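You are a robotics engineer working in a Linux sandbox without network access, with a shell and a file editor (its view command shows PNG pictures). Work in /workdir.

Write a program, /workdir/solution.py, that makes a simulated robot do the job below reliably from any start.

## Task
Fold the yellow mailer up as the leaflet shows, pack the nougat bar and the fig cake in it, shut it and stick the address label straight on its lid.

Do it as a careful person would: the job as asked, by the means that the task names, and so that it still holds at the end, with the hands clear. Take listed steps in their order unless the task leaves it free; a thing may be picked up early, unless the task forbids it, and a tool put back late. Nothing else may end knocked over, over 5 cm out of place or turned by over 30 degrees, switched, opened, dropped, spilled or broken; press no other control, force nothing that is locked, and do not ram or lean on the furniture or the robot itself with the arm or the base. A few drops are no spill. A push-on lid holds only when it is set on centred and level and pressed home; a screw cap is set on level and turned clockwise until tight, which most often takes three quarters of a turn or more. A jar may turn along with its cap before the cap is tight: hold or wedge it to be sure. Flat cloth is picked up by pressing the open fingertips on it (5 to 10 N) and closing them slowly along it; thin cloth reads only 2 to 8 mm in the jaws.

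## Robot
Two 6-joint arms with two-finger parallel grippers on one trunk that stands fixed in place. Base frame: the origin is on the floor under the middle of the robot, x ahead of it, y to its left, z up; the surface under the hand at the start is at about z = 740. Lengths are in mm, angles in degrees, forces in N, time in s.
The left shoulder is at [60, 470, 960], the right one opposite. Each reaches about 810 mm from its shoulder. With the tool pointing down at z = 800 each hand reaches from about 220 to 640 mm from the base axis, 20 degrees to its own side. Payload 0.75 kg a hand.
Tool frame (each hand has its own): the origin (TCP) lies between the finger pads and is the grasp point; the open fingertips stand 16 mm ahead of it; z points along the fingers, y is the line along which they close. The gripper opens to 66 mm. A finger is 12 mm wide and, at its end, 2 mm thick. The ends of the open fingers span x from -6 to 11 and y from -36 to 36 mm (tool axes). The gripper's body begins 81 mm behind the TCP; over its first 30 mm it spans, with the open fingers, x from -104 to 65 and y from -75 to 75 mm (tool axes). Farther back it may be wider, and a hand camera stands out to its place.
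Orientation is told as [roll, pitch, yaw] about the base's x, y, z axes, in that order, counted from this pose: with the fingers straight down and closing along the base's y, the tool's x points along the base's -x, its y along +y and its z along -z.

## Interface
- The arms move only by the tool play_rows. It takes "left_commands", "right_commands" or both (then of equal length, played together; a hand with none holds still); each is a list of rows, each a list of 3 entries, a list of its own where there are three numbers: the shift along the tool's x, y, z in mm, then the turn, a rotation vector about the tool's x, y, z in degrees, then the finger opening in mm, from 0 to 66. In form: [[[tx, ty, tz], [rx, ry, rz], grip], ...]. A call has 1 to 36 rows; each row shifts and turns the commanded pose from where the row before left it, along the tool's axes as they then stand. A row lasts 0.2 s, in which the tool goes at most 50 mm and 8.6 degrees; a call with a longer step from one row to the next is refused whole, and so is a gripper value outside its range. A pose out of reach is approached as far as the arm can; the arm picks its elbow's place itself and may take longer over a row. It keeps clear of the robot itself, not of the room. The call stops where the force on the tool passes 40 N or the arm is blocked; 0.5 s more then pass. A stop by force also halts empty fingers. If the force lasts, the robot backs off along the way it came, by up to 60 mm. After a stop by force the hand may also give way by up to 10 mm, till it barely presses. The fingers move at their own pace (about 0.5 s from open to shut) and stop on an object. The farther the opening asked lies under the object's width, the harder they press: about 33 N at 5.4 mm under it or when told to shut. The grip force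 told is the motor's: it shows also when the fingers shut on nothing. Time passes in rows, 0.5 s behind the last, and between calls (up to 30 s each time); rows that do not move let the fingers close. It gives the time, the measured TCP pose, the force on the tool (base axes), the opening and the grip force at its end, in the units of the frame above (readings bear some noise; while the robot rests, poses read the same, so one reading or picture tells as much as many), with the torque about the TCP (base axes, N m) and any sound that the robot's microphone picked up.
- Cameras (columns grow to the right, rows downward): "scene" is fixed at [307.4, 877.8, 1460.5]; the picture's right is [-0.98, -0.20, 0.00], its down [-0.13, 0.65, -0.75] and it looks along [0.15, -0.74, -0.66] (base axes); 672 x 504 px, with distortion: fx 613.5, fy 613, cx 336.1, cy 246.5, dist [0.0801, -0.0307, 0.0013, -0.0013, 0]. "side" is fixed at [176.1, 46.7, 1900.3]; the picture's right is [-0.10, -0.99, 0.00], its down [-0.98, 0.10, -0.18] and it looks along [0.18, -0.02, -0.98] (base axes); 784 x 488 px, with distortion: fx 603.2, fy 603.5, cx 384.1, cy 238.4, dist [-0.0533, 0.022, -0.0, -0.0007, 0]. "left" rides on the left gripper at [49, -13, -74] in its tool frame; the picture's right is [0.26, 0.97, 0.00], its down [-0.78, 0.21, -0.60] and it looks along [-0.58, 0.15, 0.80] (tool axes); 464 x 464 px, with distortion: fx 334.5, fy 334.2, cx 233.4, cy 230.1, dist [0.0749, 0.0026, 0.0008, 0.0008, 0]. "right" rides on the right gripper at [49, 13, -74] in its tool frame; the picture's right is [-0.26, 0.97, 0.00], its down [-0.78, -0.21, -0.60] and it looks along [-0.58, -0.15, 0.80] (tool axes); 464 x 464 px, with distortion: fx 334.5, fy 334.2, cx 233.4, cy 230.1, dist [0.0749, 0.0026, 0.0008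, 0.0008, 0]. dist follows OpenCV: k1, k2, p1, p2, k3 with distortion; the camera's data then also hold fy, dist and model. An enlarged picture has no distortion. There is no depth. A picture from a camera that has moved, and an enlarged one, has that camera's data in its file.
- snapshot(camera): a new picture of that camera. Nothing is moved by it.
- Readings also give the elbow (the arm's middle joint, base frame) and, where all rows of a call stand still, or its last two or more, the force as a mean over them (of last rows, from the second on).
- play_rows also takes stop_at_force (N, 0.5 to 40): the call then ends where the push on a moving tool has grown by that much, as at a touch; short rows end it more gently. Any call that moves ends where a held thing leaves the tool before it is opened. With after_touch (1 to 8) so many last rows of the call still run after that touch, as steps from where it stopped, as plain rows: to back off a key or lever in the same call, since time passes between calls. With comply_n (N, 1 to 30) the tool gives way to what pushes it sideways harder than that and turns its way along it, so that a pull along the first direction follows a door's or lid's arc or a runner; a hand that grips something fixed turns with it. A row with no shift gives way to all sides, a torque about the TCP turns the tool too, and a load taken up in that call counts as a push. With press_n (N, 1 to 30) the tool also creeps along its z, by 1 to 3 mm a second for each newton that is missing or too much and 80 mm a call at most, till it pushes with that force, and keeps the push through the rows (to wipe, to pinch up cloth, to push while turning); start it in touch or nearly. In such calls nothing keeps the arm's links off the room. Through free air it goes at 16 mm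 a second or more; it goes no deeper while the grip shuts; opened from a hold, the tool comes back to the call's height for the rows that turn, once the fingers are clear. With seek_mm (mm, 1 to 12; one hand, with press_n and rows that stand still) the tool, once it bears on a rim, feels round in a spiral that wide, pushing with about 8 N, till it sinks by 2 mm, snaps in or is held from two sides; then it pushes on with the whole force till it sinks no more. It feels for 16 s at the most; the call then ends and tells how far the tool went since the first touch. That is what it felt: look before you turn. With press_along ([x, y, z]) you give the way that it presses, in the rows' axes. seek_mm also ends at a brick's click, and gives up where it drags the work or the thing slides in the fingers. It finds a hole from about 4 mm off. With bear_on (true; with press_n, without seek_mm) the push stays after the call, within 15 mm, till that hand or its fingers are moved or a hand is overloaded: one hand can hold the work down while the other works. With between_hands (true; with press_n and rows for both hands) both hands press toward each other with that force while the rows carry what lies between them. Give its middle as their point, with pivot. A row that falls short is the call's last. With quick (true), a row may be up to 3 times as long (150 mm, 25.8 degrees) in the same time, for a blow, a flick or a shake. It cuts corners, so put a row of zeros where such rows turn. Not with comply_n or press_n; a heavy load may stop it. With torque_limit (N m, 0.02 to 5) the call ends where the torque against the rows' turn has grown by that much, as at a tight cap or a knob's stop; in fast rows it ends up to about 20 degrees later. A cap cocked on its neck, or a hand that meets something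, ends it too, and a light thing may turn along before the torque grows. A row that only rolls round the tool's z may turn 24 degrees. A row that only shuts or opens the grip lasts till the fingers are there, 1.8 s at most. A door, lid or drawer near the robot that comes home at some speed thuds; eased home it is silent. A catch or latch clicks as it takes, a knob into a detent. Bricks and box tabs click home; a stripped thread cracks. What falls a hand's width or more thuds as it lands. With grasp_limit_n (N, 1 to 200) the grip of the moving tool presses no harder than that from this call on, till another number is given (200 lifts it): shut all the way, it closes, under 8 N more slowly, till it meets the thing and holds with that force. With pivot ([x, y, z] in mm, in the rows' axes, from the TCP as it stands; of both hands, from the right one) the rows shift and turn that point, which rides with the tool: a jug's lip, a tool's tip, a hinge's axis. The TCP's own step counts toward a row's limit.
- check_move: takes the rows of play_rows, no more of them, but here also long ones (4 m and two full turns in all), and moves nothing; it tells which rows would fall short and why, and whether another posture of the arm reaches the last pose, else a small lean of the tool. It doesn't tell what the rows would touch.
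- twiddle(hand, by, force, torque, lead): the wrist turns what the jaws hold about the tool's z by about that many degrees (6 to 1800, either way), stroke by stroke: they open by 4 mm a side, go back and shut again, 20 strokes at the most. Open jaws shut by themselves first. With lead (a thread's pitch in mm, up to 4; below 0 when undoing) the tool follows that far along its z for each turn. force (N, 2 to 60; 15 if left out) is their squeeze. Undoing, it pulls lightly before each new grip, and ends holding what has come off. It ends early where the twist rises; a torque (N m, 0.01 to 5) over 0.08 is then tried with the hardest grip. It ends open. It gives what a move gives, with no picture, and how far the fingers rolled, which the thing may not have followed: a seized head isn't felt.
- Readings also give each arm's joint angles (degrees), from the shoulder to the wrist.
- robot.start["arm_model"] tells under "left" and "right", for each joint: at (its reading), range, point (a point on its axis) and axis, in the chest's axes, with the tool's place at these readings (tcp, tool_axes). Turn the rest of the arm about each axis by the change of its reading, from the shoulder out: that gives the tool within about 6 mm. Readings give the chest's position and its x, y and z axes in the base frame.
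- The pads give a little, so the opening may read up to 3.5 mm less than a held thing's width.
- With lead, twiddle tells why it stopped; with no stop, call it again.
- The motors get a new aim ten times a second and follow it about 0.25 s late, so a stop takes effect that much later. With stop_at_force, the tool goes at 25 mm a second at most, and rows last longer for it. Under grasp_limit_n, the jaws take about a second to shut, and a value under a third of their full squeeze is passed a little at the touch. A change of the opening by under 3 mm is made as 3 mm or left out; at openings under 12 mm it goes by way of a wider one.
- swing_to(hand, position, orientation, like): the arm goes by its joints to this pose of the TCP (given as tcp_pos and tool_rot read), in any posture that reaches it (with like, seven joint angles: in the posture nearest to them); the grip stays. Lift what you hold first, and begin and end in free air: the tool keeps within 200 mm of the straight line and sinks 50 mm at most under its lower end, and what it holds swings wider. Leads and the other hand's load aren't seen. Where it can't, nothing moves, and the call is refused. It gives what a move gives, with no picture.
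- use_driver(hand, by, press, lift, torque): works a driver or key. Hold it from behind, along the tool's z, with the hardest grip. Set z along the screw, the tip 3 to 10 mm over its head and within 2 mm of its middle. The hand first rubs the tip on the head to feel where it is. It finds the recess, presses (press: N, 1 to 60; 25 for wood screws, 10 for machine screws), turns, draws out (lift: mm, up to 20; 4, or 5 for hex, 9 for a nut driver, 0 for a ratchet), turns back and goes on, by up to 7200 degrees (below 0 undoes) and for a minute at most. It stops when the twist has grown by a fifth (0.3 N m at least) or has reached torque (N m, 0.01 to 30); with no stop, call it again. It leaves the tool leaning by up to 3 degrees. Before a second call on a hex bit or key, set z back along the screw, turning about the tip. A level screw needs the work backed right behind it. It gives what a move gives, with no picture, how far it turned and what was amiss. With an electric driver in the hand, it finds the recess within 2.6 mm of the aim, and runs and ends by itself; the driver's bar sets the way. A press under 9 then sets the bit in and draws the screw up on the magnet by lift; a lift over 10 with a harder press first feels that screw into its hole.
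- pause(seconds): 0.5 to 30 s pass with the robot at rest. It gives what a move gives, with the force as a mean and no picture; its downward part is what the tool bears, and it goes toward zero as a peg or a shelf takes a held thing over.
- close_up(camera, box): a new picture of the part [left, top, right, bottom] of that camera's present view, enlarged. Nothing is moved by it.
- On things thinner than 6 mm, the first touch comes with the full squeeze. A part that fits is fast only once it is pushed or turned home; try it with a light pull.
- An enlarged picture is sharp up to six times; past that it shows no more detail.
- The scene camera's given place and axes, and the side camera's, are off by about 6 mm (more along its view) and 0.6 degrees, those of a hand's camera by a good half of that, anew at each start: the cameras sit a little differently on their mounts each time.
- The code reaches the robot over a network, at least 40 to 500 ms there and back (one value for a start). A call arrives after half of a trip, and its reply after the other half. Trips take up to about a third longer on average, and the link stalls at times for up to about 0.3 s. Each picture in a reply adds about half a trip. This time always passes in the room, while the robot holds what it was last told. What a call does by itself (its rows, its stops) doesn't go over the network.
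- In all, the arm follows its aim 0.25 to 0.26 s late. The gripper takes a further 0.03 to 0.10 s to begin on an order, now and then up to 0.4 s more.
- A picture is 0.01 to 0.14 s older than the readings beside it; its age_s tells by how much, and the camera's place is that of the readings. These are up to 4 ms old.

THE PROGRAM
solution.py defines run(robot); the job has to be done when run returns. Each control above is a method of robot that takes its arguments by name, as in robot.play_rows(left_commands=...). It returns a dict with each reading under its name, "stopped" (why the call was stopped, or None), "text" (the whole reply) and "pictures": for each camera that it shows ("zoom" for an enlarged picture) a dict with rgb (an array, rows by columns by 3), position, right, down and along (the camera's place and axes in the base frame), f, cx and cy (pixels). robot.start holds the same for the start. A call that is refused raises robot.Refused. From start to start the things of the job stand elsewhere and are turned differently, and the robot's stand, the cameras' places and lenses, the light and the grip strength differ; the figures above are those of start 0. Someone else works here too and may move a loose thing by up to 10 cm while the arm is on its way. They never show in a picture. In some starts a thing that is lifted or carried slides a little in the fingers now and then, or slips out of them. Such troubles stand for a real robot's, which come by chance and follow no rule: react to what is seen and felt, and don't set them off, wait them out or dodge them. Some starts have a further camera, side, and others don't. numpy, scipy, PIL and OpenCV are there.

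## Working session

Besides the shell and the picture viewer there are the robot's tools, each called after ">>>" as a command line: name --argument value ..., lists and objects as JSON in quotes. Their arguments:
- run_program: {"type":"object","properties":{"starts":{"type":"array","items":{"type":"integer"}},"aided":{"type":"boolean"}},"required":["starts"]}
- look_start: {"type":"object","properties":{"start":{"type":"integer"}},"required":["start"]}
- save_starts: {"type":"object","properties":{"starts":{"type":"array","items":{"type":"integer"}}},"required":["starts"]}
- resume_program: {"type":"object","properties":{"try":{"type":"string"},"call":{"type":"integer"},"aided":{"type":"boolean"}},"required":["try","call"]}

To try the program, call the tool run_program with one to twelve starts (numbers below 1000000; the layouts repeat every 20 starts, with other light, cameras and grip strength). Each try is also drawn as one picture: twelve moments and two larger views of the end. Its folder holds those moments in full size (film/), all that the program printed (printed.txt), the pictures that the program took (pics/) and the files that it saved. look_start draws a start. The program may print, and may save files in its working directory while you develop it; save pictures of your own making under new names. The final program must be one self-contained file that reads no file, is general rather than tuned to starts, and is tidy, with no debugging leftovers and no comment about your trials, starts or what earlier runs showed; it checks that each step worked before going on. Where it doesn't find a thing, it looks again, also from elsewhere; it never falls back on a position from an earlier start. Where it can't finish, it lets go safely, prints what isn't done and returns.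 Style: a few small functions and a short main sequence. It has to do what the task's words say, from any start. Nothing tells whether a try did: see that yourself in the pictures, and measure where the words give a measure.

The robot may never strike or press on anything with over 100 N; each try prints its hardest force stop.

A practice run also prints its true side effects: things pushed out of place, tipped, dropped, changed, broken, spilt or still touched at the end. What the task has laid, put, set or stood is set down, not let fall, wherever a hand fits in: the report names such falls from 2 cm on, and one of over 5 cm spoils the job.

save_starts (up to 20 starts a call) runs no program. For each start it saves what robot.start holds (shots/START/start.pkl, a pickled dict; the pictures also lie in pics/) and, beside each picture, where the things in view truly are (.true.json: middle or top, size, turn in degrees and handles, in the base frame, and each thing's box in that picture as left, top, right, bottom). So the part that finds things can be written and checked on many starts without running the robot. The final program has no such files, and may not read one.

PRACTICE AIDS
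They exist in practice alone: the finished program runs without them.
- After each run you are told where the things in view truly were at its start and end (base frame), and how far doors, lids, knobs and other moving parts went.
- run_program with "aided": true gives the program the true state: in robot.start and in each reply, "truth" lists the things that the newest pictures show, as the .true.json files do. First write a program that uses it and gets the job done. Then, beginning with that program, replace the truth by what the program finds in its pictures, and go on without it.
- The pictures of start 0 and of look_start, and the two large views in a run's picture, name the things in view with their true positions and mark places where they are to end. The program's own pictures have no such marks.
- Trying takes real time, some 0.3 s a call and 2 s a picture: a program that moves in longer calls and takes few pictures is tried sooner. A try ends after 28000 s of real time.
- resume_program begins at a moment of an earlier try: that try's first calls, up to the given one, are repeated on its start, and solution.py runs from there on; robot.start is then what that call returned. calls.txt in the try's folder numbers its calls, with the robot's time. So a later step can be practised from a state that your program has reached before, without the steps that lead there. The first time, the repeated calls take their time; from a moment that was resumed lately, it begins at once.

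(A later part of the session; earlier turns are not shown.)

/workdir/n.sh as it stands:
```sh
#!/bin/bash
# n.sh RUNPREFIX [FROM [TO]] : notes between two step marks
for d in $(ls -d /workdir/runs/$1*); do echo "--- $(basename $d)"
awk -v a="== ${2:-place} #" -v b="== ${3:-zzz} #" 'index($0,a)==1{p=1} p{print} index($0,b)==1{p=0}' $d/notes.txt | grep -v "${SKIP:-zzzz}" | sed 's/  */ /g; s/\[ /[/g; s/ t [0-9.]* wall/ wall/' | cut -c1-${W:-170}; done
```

```bash
cd /workdir && W=190 ./n.sh 080_start141 "left ears" | grep -v "ear in" | head -75
```

```text
--- 080_start141
== left ears #185 wall 1125 pic 107 rows 956 cpu 55
look front ear #195 scsileri 0.89 [449 12 0 -90] e[2 0 0] front=70 back=89 feL=77(73)
look back ear #205 scsileri 0.87 [448 11 0 -90] e[1 0 0] front=70 back=89 beL=75 feL=77(73)
== left side #205 wall 1284 pic 117 rows 1099 cpu 60
 . tipped #207 back=82 L e[-3 -1 0] w0.0 g24 R e[-1 2 -4] w2.0 g33 
 . at edge #208 back=82 beL=74 L e[2 -1 -1] w0.0 g24 R e[-1 2 -3] w2.0 g33 
 . lowered #209 back=77 ouL=5 toL=10 inL=10 beL=74 L e[4 5 -2] w0.0 g24 R e[1 0 5] w2.6 g33 
 . half #210 back=77 ouL=43 toL=26 inL=8 beL=74 feL=73 L e[1 1 -1] w0.0 g24 R e[2 1 5] w2.6 g33 
look half #214 scsileri 0.85 [446 -2 0 -86] e[2 1 0] front=69 back=77 ouL=44 toL=16(26)? inL=19(8)? beL=75 feL=76(73)
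look wall #219 scsileri 0.86 [447 -2 0 -86] e[1 0 0] front=69 back=86 ouL=45 toL=14(24) inL=19(7) beL=76(82) feL=76
 . up #220 back=86 ouL=90 toL=38 inL=11 beL=90 feL=96 L e[4 3 -2] w0.0 g24 R e[1 3 5] w2.6 g33 
look up #224 scsileri 0.86 [447 -2 0 -85] e[1 0 0] front=69 back=87 ouL=91 toL=38? inL=11? beL=90 feL=90(96)
 . open #225 front=68 back=87 ouL=90 toL=44 inL=10 feL=97 L e[4 -1 0] w66.0 g1 R e[1 3 5] w2.6 g33 
 . over #226 front=68 back=87 ouL=90 toL=47 inL=11 feL=98 L e[2 -1 0] w66.0 g1 R e[1 3 5] w2.6 g33 
 . upright #228 front=70 back=90 ouL=90 toL=54 inL=28 beL=90 feL=100 L e[-2 -1 -4] w38.3 g2 R e[2 1 5] w2.0 g33 
look upright #232 scsileri 0.82 [455 -1 0 -88] e[2 -1 0] front=71 back=90 ouL=91 toL=63(54)? inL=19(28)? beL=90 feL=90(100)
TROUBLE the finger missed the front wall #233 front=71 back=87 ouL=90 toL=55 inL=28 feL=99
look again #243 scsileri 0.93 [453 10 0 -92] e[1 0 0] front=71 back=89 ouL=49 toL=36? inL=6? beL=87 feL=76
 . half #246 back=89 ouL=68 toL=29 inL=13 beL=88 feL=80 L e[-4 -7 -3] w0.0 g26 R e[4 -3 5] w2.0 g32 
look half #250 scsileri 0.87 [453 10 0 -92] e[1 0 0] front=70 back=89 ouL=68 toL=33(29)? inL=8(13)? beL=88 feL=79
look wall #255 scsileri 0.88 [453 10 0 -92] e[1 0 0] front=70 back=85 ouL=68 toL=33(29)? inL=9(13)? beL=87 feL=81
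 . up #256 front=69 back=84 ouL=90 toL=43 inL=18 beL=90 feL=96 L e[-1 0 -5] w0.0 g26 R e[5 -3 4] w2.0 g33 
look up #260 scsileri 0.88 [452 10 0 -91] e[1 1 0] front=69 back=84 ouL=91 toL=34(43)? inL=9(18)? beL=90 feL=90(96)
 . open #261 front=69 back=84 ouL=88 toL=47 inL=20 feL=92 L e[-1 -1 -3] w65.7 g0 R e[5 -3 4] w2.0 g33 
 . over #262 front=69 back=84 ouL=89 toL=50 inL=22 feL=94 L e[-2 -2 -3] w65.7 g1 R e[5 -3 4] w2.0 g33 
 . upright #263 front=80 back=84 ouL=90 toL=56 inL=26 beL=90 feL=93 L e[-4 -4 -4] w37.6 g1 R e[5 -3 4] w2.0 g33 
look upright #267 scsileri 0.90 [453 10 0 -92] e[1 0 0] front=79 back=84 ouL=91 toL=62(56)? inL=20(26)? beL=90 feL=90
 . again #269 front=89 back=87 ouL=90 toL=60 inL=26 beL=90 feL=90 L e[-5 -4 -5] w37.6 g0 R e[4 -3 4] w2.0 g33 
look upright #273 scsileri 0.87 [455 10 0 -92] e[2 -1 1] front=88 back=88 ouL=91 toL=64(60)? inL=21(26)? beL=90 feL=90
 . flat #275 front=92 back=85 ouL=83 toL=66 inL=60 beL=88 feL=89 L e[-5 -4 -6] w33.0 g1 R e[5 -3 4] w2.0 g33 
 . locked #276 front=91 back=85 ouL=89 toL=66 inL=102 beL=89 feL=90 L e[-4 6 -16] w32.7 g0 R e[5 -3 4] w2.0 g33 
 . swung #277 front=85 back=85 ouL=86 toL=56 inL=87 beL=89 feL=89 L e[0 2 -9] w44.6 g1 R e[4 -2 4] w2.0 g33 
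look swung #280 scsiri 0.89 [455 12 0 -93] e[2 0 0] front=84 back=85 ouL=87 toL=105(56)? inL=30(87)? beL=90 feL=90
 . deep #282 front=84 back=85 ouL=87 toL=56 inL=90 beL=89 feL=89 L e[-1 0 -6] w51.8 g0 R e[4 -2 4] w2.0 g33 
 . rolled #283 front=84 back=85 ouL=89 toL=60 inL=100 beL=89 feL=89 L e[-1 -1 -4] w27.1 g2 R e[4 -2 4] w2.0 g34 
 . home #284 front=82 back=86 ouL=90 toL=64 inL=108 beL=90 feL=90 L e[-1 1 -5] w16.2 g2 R e[5 -3 4] w2.0 g34 
== left tabs #284 wall 1804 pic 171 rows 1540 cpu 85
 . rock 3 0 #285 front=82 back=86 ouL=90 toL=64 inL=116 beL=90 feL=90 L e[0 1 -6] w8.2 g33 R e[6 -4 4] w2.0 g33 tab 91.9 3.9 to 63.7 f 82.5
 . rock 6 0 #286 front=82 back=86 ouL=90 toL=62 inL=117 beL=90 feL=90 L e[0 -1 -6] w8.9 g33 R e[6 -4 4] w2.0 g33 tab 91.9 4.0 to 62.3 f 82.5
 . rock 9 0 #287 front=82 back=86 ouL=90 toL=60 inL=118 beL=90 feL=90 L e[-1 0 -6] w10.9 g33 R e[4 -2 4] w2.0 g33 tab 90.6 4.3 to 60.0 f 82.5
 . rock 12 0 #288 front=82 back=86 ouL=90 toL=57 inL=118 beL=90 feL=90 L e[-1 -1 -6] w13.9 g33 R e[3 -2 4] w2.0 g32 tab 87.4 4.8 to 57.0 f 82.5
 . rock 0 3 #289 front=82 back=86 ouL=90 toL=62 inL=117 beL=90 feL=90 L e[-1 1 -7] w8.2 g32 R e[2 -1 4] w2.0 g33 tab 91.8 4.0 to 62.4 f 82.5
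 . rock -7 3 #290 front=82 back=86 ouL=90 toL=65 inL=115 beL=90 feL=90 L e[-2 2 -7] w9.2 g33 R e[2 -1 4] w2.0 g33 tab 91.8 3.8 to 64.6 f 82.5
 . rock 0 0 #291 front=82 back=86 ouL=90 toL=61 inL=119 beL=90 feL=90 L e[-1 1 -7] w8.2 g33 R e[2 -1 4] w2.0 g33 tab 91.8 4.2 to 61.0 f 82.5
 . rock 6 0 #293 front=82 back=86 ouL=90 toL=60 inL=117 beL=90 feL=90 L e[-3 -1 -9] w12.5 g1 R e[2 -1 4] w2.0 g33 tab 89.1 4.4 to 59.9 f 82.4
look tabs #296 scsiri 0.86 [453 13 0 -93] e[2 0 0] front=82 back=86 ouL=90? toL=92(60)? inL=88(117)? beL=90 feL=90
 . rock 0 6 #299 front=82 back=84 ouL=90 toL=64 inL=115 beL=90 feL=90 L e[-2 -1 -8] w8.2 g33 R e[3 -1 4] w2.0 g33 tab 91.8 3.8 to 64.5 f 82.4
 . rock -7 6 #300 front=82 back=84 ouL=90 toL=66 inL=114 beL=90 feL=90 L e[-2 -1 -9] w9.2 g33 R e[3 -1 3] w2.0 g33 tab 91.8 3.6 to 66.4 f 82.5
 . rock 0 0 #301 front=82 back=84 ouL=90 toL=62 inL=118 beL=90 feL=90 L e[-2 -1 -8] w8.2 g34 R e[3 -1 4] w2.0 g33 tab 91.9 4.1 to 62.0 f 82.5
 . rock 6 0 #303 front=82 back=84 ouL=90 toL=61 inL=117 beL=90 feL=90 L e[-3 -2 -6] w12.2 g1 R e[3 -1 3] w2.0 g34 tab 89.5 4.3 to 60.6 f 82.4
look tabs #306 scsiri 0.87 [452 13 0 -93] e[1 0 0] front=82 back=84 ouL=90? toL=92(61)? inL=88(117)? beL=90 feL=90
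 . rock 0 9 #309 front=82 back=84 ouL=90 toL=63 inL=116 beL=90 feL=90 L e[-2 0 -6] w8.2 g33 R e[3 -1 3] w2.0 g33 tab 91.8 3.9 to 63.2 f 82.4
 . rock -7 9 #310 front=82 back=84 ouL=90 toL=66 inL=114 beL=90 feL=90 L e[-2 0 -7] w9.2 g33 R e[3 -1 3] w2.0 g33 tab 91.8 3.7 to 65.5 f 82.5
 . rock 0 0 #311 front=82 back=84 ouL=90 toL=61 inL=118 beL=90 feL=90 L e[-2 0 -7] w8.2 g33 R e[3 -1 3] w2.0 g33 tab 91.9 4.1 to 61.2 f 82.5
 . rock 6 0 #313 front=82 back=84 ouL=90 toL=60 inL=117 beL=90 feL=90 L e[-2 -1 -7] w12.2 g1 R e[3 -1 3] w2.0 g33 tab 89.3 4.3 to 60.0 f 82.4
look tabs #316 scsiri 0.87 [452 13 0 -93] e[2 0 0] front=82 back=85 ouL=90 toL=92(60)? inL=89(117) beL=90 feL=90
 . rock 0 12 #319 front=82 back=84 ouL=90 toL=64 inL=116 beL=90 feL=90 L e[-2 0 -7] w8.2 g33 R e[3 -1 3] w2.0 g33 tab 91.9 3.9 to 64.0 f 82.4
 . rock -7 12 #320 front=82 back=84 ouL=90 toL=66 inL=114 beL=90 feL=90 L e[-2 0 -7] w9.2 g33 R e[3 -1 3] w2.0 g33 tab 91.9 3.6 to 66.0 f 82.5
 . rock 0 0 #321 front=82 back=84 ouL=90 toL=62 inL=118 beL=90 feL=90 L e[-3 0 -7] w8.2 g33 R e[3 -1 3] w2.0 g32 tab 91.9 4.1 to 61.6 f 82.5
 . rock 6 0 #323 front=82 back=84 ouL=90 toL=60 inL=117 beL=90 feL=90 L e[-3 -2 -7] w12.2 g0 R e[3 -1 3] w2.0 g33 tab 89.4 4.4 to 59.9 f 82.3
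look tabs #326 scsiri 0.88 [452 13 0 -93] e[2 0 0] front=82 back=85 ouL=90 toL=92(60)? inL=89(117) beL=90 feL=90
 . rock 0 12 #329 front=82 back=84 ouL=90 toL=64 inL=115 beL=90 feL=90 L e[-3 0 -7] w8.2 g33 R e[2 -1 3] w2.0 g33 tab 91.9 3.8 to 64.4 f 82.4
 . rock -7 12 #330 front=82 back=85 ouL=90 toL=67 inL=113 beL=90 feL=90 L e[-3 0 -7] w9.2 g33 R e[3 -1 3] w2.0 g33 tab 91.9 3.6 to 66.6 f 82.5
 . rock 0 0 #331 front=82 back=85 ouL=90 toL=62 inL=118 beL=90 feL=90 L e[-3 -1 -8] w8.2 g33 R e[2 -1 3] w2.0 g33 tab 91.9 4.1 to 61.7 f 82.5
 . rock 6 0 #333 front=82 back=85 ouL=90 toL=60 inL=117 beL=90 feL=90 L e[-2 -2 -8] w12.5 g1 R e[2 -1 3] w2.0 g33 tab 89.1 4.4 to 59.9 f 82.4
look tabs #336 scsiri 0.87 [452 13 0 -93] e[2 0 0] front=82 back=85 ouL=91? toL=92(60)? inL=89(117) beL=90 feL=90
 . rock 0 12 #339 front=82 back=84 ouL=90 toL=65 inL=115 beL=90 feL=90 L e[-3 0 -8] w8.2 g33 R e[2 -1 3] w2.0 g33 tab 91.9 3.8 to 64.8 f 82.4
 . rock -7 12 #340 front=83 back=84 ouL=90 toL=67 inL=113 beL=90 feL=90 L e[-2 0 -8] w9.2 g33 R e[2 -1 3] w2.0 g33 tab 91.9 3.5 to 66.8 f 82.6
 . rock 0 0 #341 front=83 back=84 ouL=90 toL=62 inL=118 beL=90 feL=90 L e[-3 0 -8] w8.2 g33 R e[2 -1 3] w2.0 g33 tab 91.9 4.1 to 61.9 f 82.6
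 . rock 6 0 #343 front=82 back=84 ouL=90 toL=60 inL=117 beL=90 feL=90 L e[-3 -1 -7] w12.5 g1 R e[2 -1 3] w2.0 g33 tab 89.4 4.3 to 60.1 f 82.2
look tabs #346 scsiri 0.88 [452 13 0 -93] e[2 0 0] front=82 back=85 ouL=91? toL=92(60)? inL=89(117) beL=90 feL=90
TROUBLE the tabs of the left wall do not click #348 front=82 back=84 ouL=90 toL=62 inL=118 beL=90 feL=90
look again #358 scsileri 0.73 [452 13 0 -92] e[2 0 0] front=75 back=85 ouL=96 toL=93 inL=90 beL=90(82) feL=90
 . rock 3 0 #360 front=92 back=85 ouL=84 toL=62 inL=45 beL=89 feL=160 L e[5 -13 46] w0.0 g26 R e[4 -2 2] w2.0 g33 tab 40.0 52.1 to 62.2 f 91.9
```

```bash
cd /workdir && W=150 ./n.sh 080 "left side" "left tabs" | grep -E "^---|\. (over|upright|again|flat|locked|swung)|look (upright|up )|TROUB" | sed 's/ beL=[0-9()]*//; s/ scsileri//; s/ g[0-9]*//g; s/#[0-9]* //; s/ouL/ou/; s/toL/to/; s/inL/in/; s/feL/fe/; s/front/f/; s/back/b/'
```

```text
--- 080_start111
look up 0.92 [448 24 0 -88] e[1 -4 -1] f=68 b=87 ou=91 to=39? in=13? fe=90(96)
 . over f=68 b=87 ou=90 to=48 in=11 fe=98 L e[2 0 0] w65.9 R e[-1 1 -1] w2.2 
 . upright f=75 b=88 ou=90 to=57 in=23 fe=98 L e[-1 0 -3] w37.9 R e[2 -3 -1] w2.0 
look upright 0.89 [454 24 0 -89] e[1 -3 0] f=76 b=88 ou=91 to=62(57)? in=17(23)? fe=90(98)
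 . again f=91 b=86 ou=90 to=59 in=21 fe=90 L e[-4 -3 -2] w37.9 R e[2 -3 -1] w2.0 
look upright 0.95 [457 25 0 -91] e[2 -4 0] f=91 b=87 ou=91 to=63(58)? in=17(21)? fe=90
 . again f=92 b=86 ou=89 to=59 in=21 fe=90 L e[-3 -2 -2] w38.2 R e[2 -3 -1] w2.0 
look upright 0.94 [458 25 0 -91] e[2 -4 0] f=92 b=86 ou=89 to=63(59)? in=16(21)? fe=90
 . flat f=88 b=87 ou=89 to=98 in=24 fe=89 L e[-3 -1 -6] w33.5 R e[3 -3 -1] w2.0 
 . locked f=88 b=87 ou=89 to=98 in=55 fe=89 L e[-4 4 -10] w33.5 R e[2 -3 -1] w2.0 
 . swung f=86 b=87 ou=88 to=92 in=42 fe=89 L e[-1 3 -5] w44.9 R e[2 -2 -1] w2.0 
--- 080_start113
look up 0.85 [448 10 0 -88] e[1 -1 0] f=69 b=86(90) ou=87(90) to=41(36)? in=16(10)? fe=90(95)
 . over f=68 b=89 ou=90 to=38 in=9 fe=96 wiR=2 L e[4 4 -3] w66.0 R e[-2 4 5] w2.6 
 . upright f=92 b=90 ou=90 to=62 in=9 fe=90 L e[-2 1 -4] w39.3 R e[0 3 6] w2.3 
look upright 0.91 [446 6 0 -85] e[1 -1 0] f=93 b=88 ou=88 to=60? in=16(9)? fe=90
 . again f=83 b=87 ou=90 to=64 in=8 fe=90 L e[3 4 -3] w39.4 R e[1 3 6] w2.3 
look upright 0.93 [447 7 0 -86] e[1 0 0] f=84 b=86 ou=88 to=60(64)? in=15(8)? fe=90
 . again f=83 b=87 ou=90 to=68 in=8 fe=90 L e[0 1 -5] w39.1 R e[1 3 5] w2.3 
look upright 0.88 [447 7 0 -86] e[1 0 0] f=83 b=86 ou=90 to=62(68)? in=15(8)? fe=90
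 . flat f=84 b=87 ou=90 to=92 in=33 fe=90 L e[1 0 -5] w35.2 R e[1 3 5] w2.3 
 . locked f=85 b=88 ou=89 to=93 in=70 fe=89 L e[-1 9 -15] w32.2 R e[0 5 5] w2.0 
 . swung f=85 b=88 ou=88 to=90 in=56 fe=89 L e[-1 8 -13] w44.9 R e[0 5 5] w2.0 
--- 080_start115
--- 080_start116
look up 0.93 [448 22 0 -89] e[-4 0 0] f=68 b=86(90) ou=91 to=34? in=10? fe=90(95)
 . over f=68 b=90 ou=90 to=40 in=10 fe=96 L e[4 6 -5] w65.9 R e[-4 2 3] w2.3 
 . upright f=90 b=90 ou=90 to=64 in=9 fe=90 L e[1 3 -6] w40.2 R e[-3 1 3] w2.3 
look upright 0.89 [447 20 0 -88] e[-5 0 0] f=90 b=87(90) ou=91 to=60(65)? in=15(10)? fe=90
 . again f=90 b=90 ou=90 to=64 in=8 fe=90 L e[5 4 -5] w38.6 R e[-3 1 3] w2.3 
look upright 0.91 [448 20 0 -88] e[-4 0 0] f=90 b=86(90) ou=90 to=59(63)? in=14(8)? fe=90
 . again f=90 b=90 ou=90 to=64 in=8 fe=90 L e[6 4 -5] w38.6 R e[-3 1 3] w2.3 
look upright 0.91 [448 20 0 -88] e[-4 0 0] f=89 b=86(90) ou=90 to=59(64)? in=14(8)? fe=90
 . flat f=88 b=90 ou=90 to=100 in=15 fe=90 L e[5 3 -5] w34.3 R e[-2 1 3] w2.3 
 . locked f=88 b=90 ou=90 to=100 in=56 fe=90 wiR=-2 L e[1 7 -15] w31.6 R e[-6 5 4] w2.0 
 . swung f=86 b=90 ou=88 to=96 in=47 fe=89 wiR=-2 L e[1 9 -12] w45.2 R e[-6 5 3] w2.0 
--- 080_start117
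look up 0.91 [449 22 0 -89] e[-2 -2 0] f=67 b=86 ou=91 to=30? in=6(10)? fe=91(94)
 . over f=66 b=89 ou=90 to=32 in=10 fe=95 wiR=-2 L e[6 2 3] w66.1 R e[-3 -2 1] w2.2 
 . upright f=92 b=89 ou=90 to=48 in=11 fe=90 wiR=-2 L e[3 0 2] w38.9 R e[-2 -2 1] w2.2 
look upright 0.89 [449 21 0 -88] e[-1 -2 0] f=91 b=87 ou=90 to=48? in=11? fe=90
 . again f=91 b=89 ou=90 to=47 in=9 fe=90 wiR=-3 L e[7 2 3] w38.9 R e[-2 -2 1] w2.2 
look upright 0.89 [449 21 0 -88] e[-1 -2 0] f=90 b=86 ou=90 to=47? in=10? fe=90
 . again f=89 b=88 ou=90 to=50 in=9 fe=90 wiR=-3 L e[6 4 1] w38.9 R e[-2 -2 1] w2.2 
look upright 0.89 [449 21 0 -88] e[-1 -2 0] f=89 b=86 ou=90 to=48? in=13(9)? fe=90
 . flat f=84 b=88 ou=90 to=91 in=7 fe=90 wiR=-3 L e[5 3 0] w33.6 R e[-1 -2 1] w2.2 
 . locked f=85 b=89 ou=90 to=96 in=13 fe=90 wiR=-3 L e[5 3 4] w33.6 R e[-2 -2 0] w2.2 
 . swung f=86 b=89 ou=90 to=99 in=16 fe=90 wiR=-4 L e[4 3 2] w44.2 R e[-1 -2 1] w2.0 
--- 080_start119
look up 0.91 [444 19 0 -85] e[0 -5 0] f=66 b=87 ou=91 to=34(28)? in=10? fe=90(94)
 . over f=66 b=87 ou=90 to=31 in=10 fe=94 beR=2 L e[3 2 6] w66.0 R e[0 -2 1] w2.8 
 . upright f=86 b=87 ou=90 to=44 in=12 fe=90 L e[1 0 6] w39.7 R e[0 -2 1] w2.8 
look upright 0.93 [446 19 0 -86] e[0 -6 0] f=86 b=87 ou=90 to=50(45)? in=7(12)? fe=90
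 . flat f=84 b=87 ou=87 to=87 in=9 fe=89 L e[0 0 1] w34.4 R e[0 -2 1] w2.8 
 . locked f=86 b=87 ou=87 to=95 in=17 fe=89 L e[0 2 3] w31.6 R e[0 -2 1] w2.8 
 . swung f=86 b=88 ou=87 to=94 in=18 fe=89 L e[1 3 4] w45.0 R e[0 -1 1] w2.5 
--- 080_start141
look up 0.86 [447 -2 0 -85] e[1 0 0] f=69 b=87 ou=91 to=38? in=11? fe=90(96)
 . over f=68 b=87 ou=90 to=47 in=11 fe=98 L e[2 -1 0] w66.0 R e[1 3 5] w2.6 
 . upright f=70 b=90 ou=90 to=54 in=28 fe=100 L e[-2 -1 -4] w38.3 R e[2 1 5] w2.0 
look upright 0.82 [455 -1 0 -88] e[2 -1 0] f=71 b=90 ou=91 to=63(54)? in=19(28)? fe=90(100)
TROUBLE the finger missed the f wall front=71 b=87 ou=90 to=55 in=28 fe=99
look up 0.88 [452 10 0 -91] e[1 1 0] f=69 b=84 ou=91 to=34(43)? in=9(18)? fe=90(96)
 . over f=69 b=84 ou=89 to=50 in=22 fe=94 L e[-2 -2 -3] w65.7 R e[5 -3 4] w2.0 
 . upright f=80 b=84 ou=90 to=56 in=26 fe=93 L e[-4 -4 -4] w37.6 R e[5 -3 4] w2.0 
look upright 0.90 [453 10 0 -92] e[1 0 0] f=79 b=84 ou=91 to=62(56)? in=20(26)? fe=90
 . again f=89 b=87 ou=90 to=60 in=26 fe=90 L e[-5 -4 -5] w37.6 R e[4 -3 4] w2.0 
look upright 0.87 [455 10 0 -92] e[2 -1 1] f=88 b=88 ou=91 to=64(60)? in=21(26)? fe=90
 . flat f=92 b=85 ou=83 to=66 in=60 fe=89 L e[-5 -4 -6] w33.0 R e[5 -3 4] w2.0 
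 . locked f=91 b=85 ou=89 to=66 in=102 fe=90 L e[-4 6 -16] w32.7 R e[5 -3 4] w2.0 
 . swung f=85 b=85 ou=86 to=56 in=87 fe=89 L e[0 2 -9] w44.6 R e[4 -2 4] w2.0 
--- 080_start142
look up 0.92 [447 21 0 -87] e[0 -1 0] f=68 b=87 ou=91 to=37? in=12? fe=90(95)
 . over f=68 b=88 ou=90 to=46 in=10 fe=97 L e[1 -2 1] w65.9 R e[-2 -1 4] w2.3 
 . upright f=80 b=88 ou=90 to=60 in=14 fe=93 L e[-2 -2 -1] w39.1 R e[-1 -1 3] w2.1 
look upright 0.92 [449 22 0 -88] e[0 -1 0] f=79 b=88 ou=91 to=60? in=14? fe=90(93)
 . again f=91 b=86 ou=90 to=63 in=12 fe=90 L e[-2 -4 -2] w39.1 R e[0 -1 3] w2.1 
look upright 0.95 [452 24 0 -89] e[0 -1 0] f=89 b=86 ou=91 to=62? in=15? fe=90
 . flat f=90 b=86 ou=89 to=98 in=18 fe=90 L e[-3 -3 -5] w33.2 R e[1 0 3] w2.1 
 . locked f=90 b=86 ou=89 to=98 in=56 fe=90 L e[-3 3 -11] w33.2 R e[1 0 3] w2.1 
 . swung f=86 b=87 ou=88 to=93 in=44 fe=89 L e[-2 3 -7] w44.5 R e[1 0 3] w1.9 
--- 080_start143
look up 0.87 [443 24 0 -85] e[0 -1 0] f=66 b=87 ou=90 to=33(25)? in=10? fe=90(94)
 . over f=66 b=86 ou=90 to=30 in=10 fe=94 beR=2 L e[1 1 6] w66.0 R e[-2 -3 -5] w3.0 
 . upright f=88 b=87 ou=90 to=47 in=11 fe=90 beR=2 L e[0 -1 5] w39.0 R e[-2 -3 -5] w2.9 
look upright 0.90 [444 24 0 -86] e[0 -1 -1] f=88 b=87 ou=91 to=48? in=10? fe=90
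 . flat f=84 b=87 ou=90 to=91 in=10 fe=90 beR=2 L e[-1 0 2] w33.7 R e[-2 -3 -5] w2.3 
 . locked f=85 b=87 ou=90 to=96 in=30 fe=90 beR=2 L e[0 1 4] w31.2 R e[-2 -3 -5] w2.3 
 . swung f=86 b=87 ou=88 to=97 in=22 fe=89 beR=2 L e[0 3 4] w44.2 R e[-2 -3 -5] w2.3 
--- 080_start145
look up 0.94 [446 19 0 -86] e[2 2 0] f=69 b=86 ou=90 to=38? in=13? fe=90(96)
 . over f=69 b=87 ou=90 to=45 in=12 fe=97 L e[2 3 -1] w66.0 R e[1 1 5] w2.5 
 . upright f=74 b=89 ou=90 to=58 in=19 fe=98 L e[0 2 -3] w38.5 R e[2 0 5] w2.2 
look upright 0.91 [452 20 0 -88] e[2 1 0] f=75 b=89 ou=90 to=61? in=16? fe=90(98)
 . again f=90 b=87 ou=90 to=62 in=18 fe=90 L e[-4 -3 -4] w38.4 R e[2 -1 5] w1.9 
look upright 0.94 [455 21 0 -90] e[2 1 0] f=90 b=87 ou=91 to=63? in=16? fe=90
 . flat f=91 b=86 ou=90 to=98 in=20 fe=90 L e[-6 -2 -6] w34.5 R e[3 -1 5] w1.9 
 . locked f=91 b=86 ou=90 to=99 in=58 fe=90 L e[-5 3 -12] w31.6 R e[3 -1 5] w1.9 
 . swung f=85 b=86 ou=88 to=91 in=45 fe=89 L e[-2 4 -6] w46.6 R e[3 -1 5] w1.9 
--- 080_start146
look up 0.80 [454 18 0 -90] e[1 -4 0] f=59 b=86 ou=90 to=36(32)? in=15(31)? fe=90(94)
TROUBLE stopped in row 6 (left hand): the force on the tool passed its limit at 50 N (the readings are from after the stop); the commanded pose is now
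look up 0.73 [461 26 0 -92] e[1 -4 0] f=59 b=84(88) lid=-1(-6) ou=90 to=36(28)? in=14(27)? fe=90(94)
 . over f=58 b=88 lid=-6 ou=90 to=32 in=33 fe=94 L e[2 -3 1] w65.9 R e[8 -3 7] w2.1 
 . upright f=88 b=88 lid=-6 ou=90 to=42 in=35 fe=90 L e[0 -4 1] w39.3 R e[8 -3 7] w2.1 
look upright 0.78 [461 26 0 -92] e[2 -4 0] f=88 b=85(88) lid=-1(-6) ou=90 to=55(42)? in=22(35)? fe=90
 . flat f=90 b=90 lid=-6 ou=86 to=88 in=36 fe=89 L e[1 0 -3] w32.1 R e[7 -3 7] w2.1 
 . locked f=85 b=90 lid=-6 ou=89 to=93 in=65 fe=89 L e[-1 5 -11] w31.9 R e[5 -1 7] w2.1 
 . swung f=84 b=90 lid=-6 ou=88 to=87 in=52 fe=89 wiR=-2 L e[1 4 -6] w45.0 R e[5 -1 7] w2.1 
--- 080_start149
look up 0.79 [445 -3 0 -85] e[-4 -4 0] f=67 b=87 ou=90 to=33? in=9? fe=90(94)
 . over f=66 b=88 ou=90 to=40 in=11 fe=96 L e[5 2 5] w66.0 R e[0 -1 2] w2.4 
 . upright f=84 b=88 ou=90 to=53 in=10 fe=90 L e[1 2 5] w38.8 R e[0 -1 2] w2.4 
look upright 0.89 [448 -1 0 -86] e[-4 -3 0] f=83 b=88 ou=90 to=54? in=11? fe=90
 . again f=90 b=87 ou=90 to=60 in=10 fe=90 L e[-1 0 2] w39.1 R e[0 -1 2] w2.0 
look upright 0.90 [449 -1 0 -87] e[-4 -4 0] f=90 b=87 ou=90 to=57? in=14(10)? fe=90
 . again f=90 b=87 ou=90 to=56 in=8 fe=90 L e[1 1 4] w38.8 R e[1 -1 2] w2.0 
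look upright 0.90 [449 0 0 -87] e[-5 -4 0] f=89 b=86 ou=90 to=54? in=11(8)? fe=90
 . flat f=90 b=87 ou=90 to=99 in=9 fe=90 L e[0 1 0] w33.7 R e[1 0 2] w2.0 
 . locked f=90 b=87 ou=90 to=99 in=35 fe=90 L e[0 2 1] w30.9 R e[1 0 2] w2.0 
 . swung f=86 b=87 ou=88 to=97 in=32 fe=89 L e[1 5 2] w44.5 R e[1 0 2] w2.0 
```

```bash
cd /workdir && W=150 ./n.sh 080 front crease | grep -E "^---|\. (stand|met|front (0|13)) |look edge|slipped" | sed 's/ scsileri//; s/ scleri//; s/#[0-9]* //; s/w6[0-9.]* g[0-9]//; s/\[[0-9.]*, [-0-9.]*, \([0-9]*\).0\]/z\1/; s/\. front //' | awk '/^---/{n=0} n++<9'
```

```text
--- 080_start111
look edge 0.94 [390 21 -1 -109] e[2 -2 -1] 
 . stand L e[1 -1 3] w30.2 g1 R e[-1 0 -1]  
 . met L e[1 -1 3] w30.2 g1 R e[6 -2 -1]  
 0 L e[7 -3 4] w31.8 g6 R e[1 -1 -2]  0.0 z742
 13 back=3 L e[6 -2 -1] w31.6 g5 R e[1 -1 -2]  2.9 z749
 13 back=2 L e[4 1 -2] w31.9 g6 R e[1 -1 -2]  2.0 z747
--- 080_start113
look edge 0.94 [394 25 0 -104] e[1 1 0] 
 . stand L e[3 2 2] w30.3 g2 R e[0 1 0]  
 . met L e[2 2 2] w30.2 g1 R e[1 -1 0]  
 0 L e[9 2 3] w32.0 g7 R e[-4 0 0]  0.2 z742
 13 back=2 L e[8 3 -3] w31.5 g5 R e[-4 0 0]  2.4 z748
 13 front=2 L e[5 5 -5] w31.7 g6 R e[-4 0 0]  1.0 z745
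--- 080_start115
look edge 0.95 [392 46 0 -109] e[2 5 0] 
 . stand L e[0 1 3] w30.5 g2 R e[0 -2 1]  
 . met L e[0 1 3] w30.7 g2 R e[2 -1 1]  
 0 L e[7 0 5] w32.2 g8 R e[-4 0 0]  0.0 z742
 13 L e[7 2 -5] w31.4 g5 R e[-4 0 0]  1.3 z745
 13 L e[21 3 4] w30.0 g0 R e[-4 1 0]  0.0 z742
TROUBLE the edge of the front wall slipped off the finger 
look edge 0.95 [389 36 0 -108] e[2 5 0] 
--- 080_start116
look edge 0.94 [392 38 0 -105] e[-4 0 0] 
 . stand L e[2 2 0] w30.4 g2 R e[-1 -1 1]  
 . met L e[2 2 0] w30.4 g1 R e[3 -1 1]  
 0 L e[8 2 1] w32.4 g8 R e[-3 1 0]  0.0 z742
 13 back=3 L e[7 3 -5] w31.6 g6 R e[-3 1 0]  2.6 z748
 13 front=2 L e[5 5 -6] w32.0 g7 R e[-3 1 0]  1.2 z746
--- 080_start117
look edge 0.91 [392 23 0 -98] e[-1 -1 0] 
 . stand L e[0 3 0] w30.2 g1 R e[-2 1 1]  
 . met L e[0 3 1] w30.2 g0 R e[0 1 2]  
 0 L e[12 3 3] w31.6 g6 R e[-4 4 1]  0.5 z743
 13 back=2 L e[11 3 -4] w31.1 g4 R e[-4 4 1]  2.2 z748
 13 L e[20 6 3] w30.0 g0 R e[-4 4 1]  0.0 z742
TROUBLE the edge of the front wall slipped off the finger 
look edge 0.93 [389 20 0 -96] e[-1 -1 0] 
--- 080_start119
look edge 0.97 [392 20 0 -101] e[1 -4 0] 
 . stand L e[1 1 1] w30.1 g0 R e[-1 1 1]  
 . met L e[1 1 1] w30.1 g0 R e[2 0 2]  
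 0 L e[8 0 2] w32.9 g7 R e[-2 1 1]  0.1 z742
 13 back=2 L e[7 1 -5] w32.5 g6 R e[-2 1 1]  2.2 z747
 13 L e[20 4 4] w30.1 g0 R e[-3 1 1]  -0.0 z742
TROUBLE the edge of the front wall slipped off the finger 
look edge 0.94 [392 18 -1 -99] e[0 -3 0] 
--- 080_start141
look edge 0.92 [400 19 0 -103] e[3 0 0] 
 . stand L e[1 -2 2] w30.0 g0 R e[0 0 1]  
 . met L e[1 -2 2] w29.7 g0 R e[3 1 1]  
 0 L e[6 -2 2] w31.7 g6 R e[-3 2 1]  0.0 z742
 13 back=3 L e[5 -1 -2] w31.7 g5 R e[-2 2 1]  3.1 z750
 13 front=2 back=2 L e[3 2 -4] w32.0 g6 R e[-2 3 1]  1.6 z747
--- 080_start142
look edge 0.95 [405 20 0 -107] e[-1 -1 0] 
 . stand L e[4 -1 2] w30.0 g1 R e[-1 0 0]  
 . met L e[4 -1 2] w29.8 g0 R e[4 -2 1]  
 0 L e[6 -1 2] w31.9 g6 R e[-1 0 0]  0.0 z742
 13 back=3 L e[6 0 -1] w31.7 g5 R e[-1 0 0]  3.1 z750
 13 front=2 back=2 L e[4 2 -1] w31.7 g5 R e[-1 0 0]  2.2 z749
--- 080_start143
look edge 0.92 [394 17 0 -100] e[0 0 0] 
 . stand L e[2 1 4] w30.3 g1 R e[1 1 0]  
 . met L e[2 1 4] w30.0 g0 R e[3 -1 1]  
 0 L e[5 -1 4] w33.0 g8 R e[-2 -1 1]  0.0 z742
 13 L e[4 1 -7] w32.2 g6 R e[-2 -1 1]  0.7 z743
 13 L e[19 3 1] w30.0 g0 R e[-2 0 1]  0.1 z742
TROUBLE the edge of the front wall slipped off the finger 
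look edge 0.92 [391 15 0 -100] e[0 0 0] 
--- 080_start145
look edge 0.96 [391 17 0 -102] e[3 2 0] 
 . stand L e[2 -1 1] w30.3 g1 R e[2 -2 1]  
 . met L e[1 -1 2] w30.1 g0 R e[4 -1 2]  
 0 L e[7 -1 2] w32.5 g7 R e[-1 1 1]  0.0 z742
 13 back=3 L e[6 0 -2] w31.9 g5 R e[-1 1 1]  3.1 z749
 13 front=2 back=2 L e[4 4 -3] w32.1 g6 R e[-1 2 1]  2.0 z748
--- 080_start146
look edge 0.92 [390 35 -1 -100] e[2 -3 -1] 
 . stand L e[2 0 4] w30.6 g2 R e[0 1 -1]  
 . met L e[2 0 4] w30.2 g0 R e[2 -1 0]  
 0 L e[6 -1 4] w32.9 g8 R e[-3 0 0]  0.0 z742
 13 back=2 L e[6 2 -4] w32.1 g6 R e[-2 1 0]  2.0 z747
 13 front=2 L e[4 5 -5] w32.7 g8 R e[-2 1 0]  0.6 z744
--- 080_start149
look edge 0.92 [408 12 0 -108] e[-4 -2 -1] 
 . stand L e[0 0 4] w29.9 g0 R e[0 2 3]  
 . met L e[0 0 4] w29.9 g0 R e[3 -1 4]  
 0 L e[8 0 5] w32.0 g7 R e[-3 0 3]  0.2 z742
 13 back=3 L e[7 0 0] w30.9 g4 R e[-3 0 3]  2.8 z749
 13 L e[22 2 8] w29.9 g0 R e[-3 0 3]  0.0 z742
TROUBLE the edge of the front wall slipped off the finger 
look edge 0.93 [396 0 0 -102] e[-4 -2 0] 
```

```bash
cd /workdir && W=150 ./n.sh 080 front back | grep -E "^---|\. (front (26|72)|pinched|over) |look (pushed|front|creased)" | sed 's/ scsileri//; s/ scleri//; s/#[0-9]* //; s/R e.*//; s/\. front //; s/ 0\.[0-9]* \[[-0-9 ]*\]//' | tr '\n' '|' | sed 's/---/\n/g'
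```

```text
 080_start111| 26 front=12 back=2 L e[2 3 -4] w31.9 g6 | 72 front=70 L e[4 -1 4] w30.7 g2 |look pushed scsile e[2 -3 0] front=69| 72 front=81 L e[5 -3 10] w4.3 g7 | . pinched front front=76 L e[3 -3 9] w2.7 g33 |look front held e[1 -3 -1] front=68| . over front=141 feL=-7 feR=-7 L e[-1 -1 -1] w2.9 g33 |look creased e[2 -3 0] front=98|
 080_start113| 26 front=17 back=3 L e[6 4 -4] w31.5 g5 | 72 front=69 L e[5 2 1] w30.6 g2 |look pushed scsile e[1 0 0] front=68| 72 front=73 L e[7 0 3] w3.8 g2 | . pinched front front=72 L e[6 0 2] w1.8 g33 |look front held e[0 0 0] front=68| . over front=142 feL=-8 feR=-8 L e[-1 1 -3] w2.7 g33 |look creased e[1 0 -1] front=97|
 080_start115| 26 front=30 back=3 L e[11 1 7] w30.6 g2 | 72 front=76 L e[6 -1 8] w30.6 g2 |look pushed scle e[2 5 0] front=68(76)| 72 front=86 L e[8 -3 16] w5.2 g13 | . pinched front front=85 L e[8 -3 16] w4.6 g33 |
 080_start116| 26 front=12 back=2 L e[3 5 -5] w31.6 g6 | 72 front=72 L e[6 2 0] w30.8 g2 |look pushed scsile e[-5 -1 1] front=70| 72 front=82 L e[8 0 8] w4.7 g7 | . pinched front front=75 L e[5 1 6] w2.7 g33 |look front held e[-5 -1 0] front=68| . over front=141 feL=-8 feR=-8 L e[1 3 -5] w3.1 g33 |look creased e[-5 -1 0] front=97|
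 080_start117| 26 front=32 back=3 L e[11 3 4] w30.5 g2 | 72 front=81 L e[9 2 9] w30.5 g2 |look pushed scsile e[-1 -1 0] front=76(81)| 72 front=78 L e[8 0 11] w3.6 g6 | . pinched front front=74 L e[8 0 10] w2.5 g33 |look front held e[-1 -2 0] front=68| . over front=140 feL=-5 feR=-5 L e[4 1 -1] w2.8 g33 |look creased e[-1 -2 0] front=97|
 080_start119| 26 front=32 back=3 L e[10 1 8] w31.0 g2 | 72 front=78 L e[6 0 10] w30.7 g2 |look pushed scsile e[1 -5 0] front=69(78)| 72 front=84 L e[7 -2 15] w5.3 g7 | . pinched front front=76 L e[3 -2 13] w2.8 g24 |look front held e[0 -5 0] front=68| . over front=140 feL=-5 feR=-5 L e[1 1 -1] w3.1 g24 |look creased e[1 -5 0] front=98|
 080_start141| 26 front=20 back=3 L e[6 1 -1] w31.4 g4 | 72 front=71 L e[5 -1 4] w30.7 g3 |look pushed scsile e[2 0 0] front=71| 72 front=78 L e[6 -3 9] w3.3 g21 | . pinched front front=78 L e[5 -3 9] w3.0 g20 |look front held e[2 0 0] front=66| . over front=142 feL=-8 feR=-8 L e[-1 0 -4] w3.3 g33 |look creased e[3 0 0] front=98|
 080_start142| 26 front=15 back=2 L e[3 3 -2] w31.5 g5 | 72 front=71 L e[5 1 4] w30.8 g2 |look pushed scsile e[0 0 0] front=69| 72 front=68 L e[3 0 5] w4.0 g1 | . pinched front front=69 L e[4 0 6] w2.5 g33 |look front held e[1 -1 0] front=67| . over front=142 feL=-8 feR=-8 L e[-2 0 -3] w3.2 g33 |look creased e[0 0 0] front=96|
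 080_start143| 26 front=21 back=3 L e[5 2 5] w32.1 g5 | 72 front=76 L e[6 -1 11] w30.8 g2 |look pushed scsile e[0 0 0] front=76| 72 front=82 L e[7 -3 16] w4.5 g10 | . pinched front front=82 L e[6 -3 15] w3.9 g24 |look front held e[0 0 0] front=67| . over front=140 feL=-5 feR=-5 L e[-1 0 -1] w3.4 g25 |look creased e[1 0 0] front=98|
 080_start145| 26 front=20 back=3 L e[6 4 -2] w31.2 g3 | 72 front=70 L e[4 2 2] w30.8 g2 |look pushed scsile e[2 2 0] front=70| 72 front=72 L e[5 0 4] w3.0 g2 | . pinched front front=72 L e[5 0 4] w2.2 g28 |look front held e[3 1 0] front=67| . over front=142 feL=-8 feR=-8 L e[-2 0 -2] w3.0 g28 |look creased e[3 2 0] front=97|
 080_start146| 26 front=10 back=2 L e[7 4 -5] w31.9 g6 | 72 front=64 L e[6 4 -2] w30.8 g3 |look pushed scsile e[2 -4 0] front=64| 72 front=70 L e[6 3 -1] w4.2 g2 | . pinched front front=71 L e[6 3 -1] w2.1 g29 |look front held e[2 -4 0] front=70| . over front=142 feL=-8 feR=-8 L e[-1 4 -5] w2.9 g29 |look creased e[2 -3 0] front=97|
 080_start149| 26 front=24 back=2 L e[7 3 3] w31.6 g5 | 72 front=73 L e[5 2 9] w30.6 g3 |look pushed scsile e[-4 -3 0] front=71| 72 front=75 L e[6 0 11] w4.1 g2 | . pinched front front=74 L e[6 0 10] w2.4 g33 |look front held e[-4 -3 0] front=69| . over front=140 feL=-6 feR=-6 L e[0 3 0] w3.1 g33 |look creased e[-4 -3 -1] front=97|
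```

```bash
cd /workdir && W=170 ./n.sh 080_start146 "back" "left tabs" | grep -v "ear in" | head -32; W=170 ./n.sh 080_start143 "right top" "right wing" | cut -c1-150; W=170 ./n.sh 080_start142 place front | head -12
```

```text
--- 080_start146
== back #115 wall 538 pic 92 rows 400 cpu 37
lane 410 20 55.0 55.0
 . tipped #119 front=58 L e[7 -2 -1] w1.9 g29 
 . around #121 front=57 L e[8 -2 2] w1.9 g29 R e[0 0 -1] w59.9 g0 
 . pinched back #123 front=57 back=11 lid=-4 wiR=-2 L e[8 -2 2] w1.9 g29 R e[1 1 1] w2.7 g29 
 . half #124 front=79 back=38 lid=-4 L e[3 -1 -5] w1.9 g29 R e[3 2 2] w2.5 g29 
 . down #125 front=94 back=73 wiR=-2 L e[1 3 -4] w1.9 g29 R e[-4 5 7] w3.0 g29 
 . over #130 front=74 back=104 lid=-4 wiR=-2 R e[-2 6 9] w2.5 g29 
lane 465 30 30.0 205.0
look walls #137 scsileri 0.67 [449 32 0 -91] e[1 -4 0] front=81(74) back=84(87) lid=-0(-5)
== left ears #137 wall 698 pic 100 rows 549 cpu 41
look front ear #147 scsileri 0.81 [451 29 0 -91] e[2 -4 0] front=59 back=84(87) lid=-0(-4) feL=79(64)?
look back ear #157 scsileri 0.76 [452 27 0 -91] e[1 -4 0] front=59 back=85(88) lid=-0(-5) beL=75 feL=78(64)?
== left side #157 wall 864 pic 113 rows 697 cpu 45
 . tipped #159 back=87 lid=-6 wiR=-2 L e[3 1 0] w0.0 g23 R e[0 -1 -3] w2.1 g29 
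 . at edge #160 back=87 lid=-6 beL=73 wiR=-2 L e[0 4 -5] w0.0 g23 R e[0 -1 -3] w2.1 g29 
 . lowered #161 back=79 toL=6 inL=6 beL=73 L e[5 12 -7] w0.0 g22 R e[4 -5 7] w3.2 g29 
 . half #162 back=79 ouL=42 toL=11 inL=28 beL=74 feL=64 L e[4 4 -5] w0.0 g23 R e[5 -4 7] w3.2 g29 
look half #166 scsileri 0.78 [454 17 0 -90] e[1 -3 0] front=59 back=80 ouL=42 toL=16(11)? inL=22(28)? beL=75 feL=78(64)?
look wall #171 scsileri 0.81 [455 18 0 -90] e[1 -4 0] front=59 back=86 ouL=46 toL=12(9) inL=20(24) beL=75(82)? feL=78(64)?
 . up #172 back=87 lid=-2 ouL=90 toL=32 inL=31 beL=90 feL=94 L e[7 8 -8] w0.0 g23 R e[3 -2 7] w2.7 g29 
look up #176 scsileri 0.80 [454 18 0 -90] e[1 -4 0] front=59 back=86 ouL=90 toL=36(32)? inL=15(31)? beL=90 feL=90(94)
 . open #177 front=59 back=89 lid=-4 ouL=90 toL=30 inL=29 feL=94 wiR=2 L e[8 2 -2] w65.9 g0 R e[1 1 7] w2.7 g29 
TEXT []
TROUBLE stopped in row 6 (left hand): the force on the tool passed its limit at 50 N (the readings are from after the stop); the commanded pose is now the measured one #1
look again #188 scsileri 0.83 [462 26 0 -93] e[1 -3 -1] front=58 back=86(89) lid=-1(-5) ouL=49 toL=21? inL=11? beL=87 feL=66
 . half #191 back=90 lid=-6 ouL=63 toL=14 inL=16 beL=88 feL=73 L e[2 -2 1] w0.0 g22 R e[7 -4 8] w2.1 g29 
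look half #195 scsileri 0.74 [462 26 0 -93] e[1 -4 -1] front=58 back=86(90) lid=-1(-6) ouL=63 toL=19(14)? inL=11(16)? beL=89 feL=66(73)
look wall #200 scsileri 0.72 [462 26 0 -93] e[1 -4 -1] front=58 back=84(88) lid=-1(-6) ouL=64 toL=19(14)? inL=11(16)? beL=90(87) feL=66(73)
 . up #201 back=88 lid=-6 ouL=90 toL=28 inL=27 beL=90 feL=94 L e[3 0 1] w0.0 g23 R e[8 -3 7] w2.1 g29 
look up #205 scsileri 0.73 [461 26 0 -92] e[1 -4 0] front=59 back=84(88) lid=-1(-6) ouL=90 toL=36(28)? inL=14(27)? beL=90 feL=90(94)
--- 080_start143
== right top #357 wall 2185 pic 219 rows 1871 cpu 84
 . pressed #362 ouR=90 toR=83 inR=96 beR=90 feR=90 L e[-3 -1 0] w8.5 g25 R e[-1 2 -1] w0.0 g20 
== centre #363 wall 2218 pic 219 rows 1904 cpu 84
TEXT []
TROUBLE stopped in row 3 (right hand): the force on the tool passed its limit at 40 N (the readings are from after the stop); the commanded pose is no
look again #373 scsiri 0.87 [382 98 0 -91] e[0 -1 0] front=89 back=90
look slid #378 scsiri 0.88 [395 92 0 -89] e[0 -1 0] front=89 back=90
== right wing #378 wall 2302 pic 227 rows 1975 cpu 89
--- 080_start142
== place #46 wall 210 pic 41 rows 141 cpu 22
plan [447.2 12.2 91.2] [445. 10. 260.] 18
spots ((190, 0), (-65, 90)) [445. 10. 140.]
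 . down #49 L e[4 -2 3] w0.0 g26 R e[1 4 1] w0.0 g26 
 . dragged #51 L e[4 4 -3] w0.0 g26 R e[-8 5 0] w0.0 g26 
look dragged #56 scsileri 0.95 [514 36 0 116] e[0 0 0] 
plan [468.8 14.5 115.9] [445. 10. 260.] 15
spots ((190, 0), (45, 256)) [465. 30. 160.]
 . down #59 L e[3 0 3] w0.0 g25 R e[-2 1 1] w0.0 g26 
 . dragged #60 L e[7 2 -1] w0.0 g25 R e[-6 1 1] w0.0 g26 
look dragged #65 scsileri 0.96 [502 61 0 152] e[0 -1 0] 
```

```bash
cd /workdir && cp -r src src_080 && cat dev2/sub.py && W=100 ./n.sh 080 "left tabs" "cake" | grep -E "^---|click" | sed 's/ front.*click/ click/; s/ ou[LR].*click/ click/; s/ back.*click/ click/' | tr '\n' ' ' | cut -c1-900; echo; grep -h "click" runs/080*/notes.txt | grep -o "^ \. [a-z]* -\?[0-9]* [0-9]*" | sort | uniq -c
```

```text
def sub(f,*pairs):
    p='/workdir/src/%s'%[x for x in sorted(__import__('os').listdir('/workdir/src')) if x.startswith(f)][0]; s=open(p).read()
    for a,b in zip(pairs[::2],pairs[1::2]):
        if s.count(a)!=1: print('!! %d matches in %s: %s'%(s.count(a),f,a[:70]))
        else: s=s.replace(a,b)
    open(p,'w').write(s)
--- 080_start111 --- 080_start113 --- 080_start115 --- 080_start116 --- 080_start117 --- 080_start119 --- 080_start141 TROUBLE the tabs of the left wall do not click #348 front=82 back=84 ouL=90 toL=62 inL=118 beL=90 fe --- 080_start142 --- 080_start143 --- 080_start145 --- 080_start146 --- 080_start149 

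     12  . rock -7 3
      1  . rock -7 6
      6  . rock 0 3
      1  . rock 0 6
```

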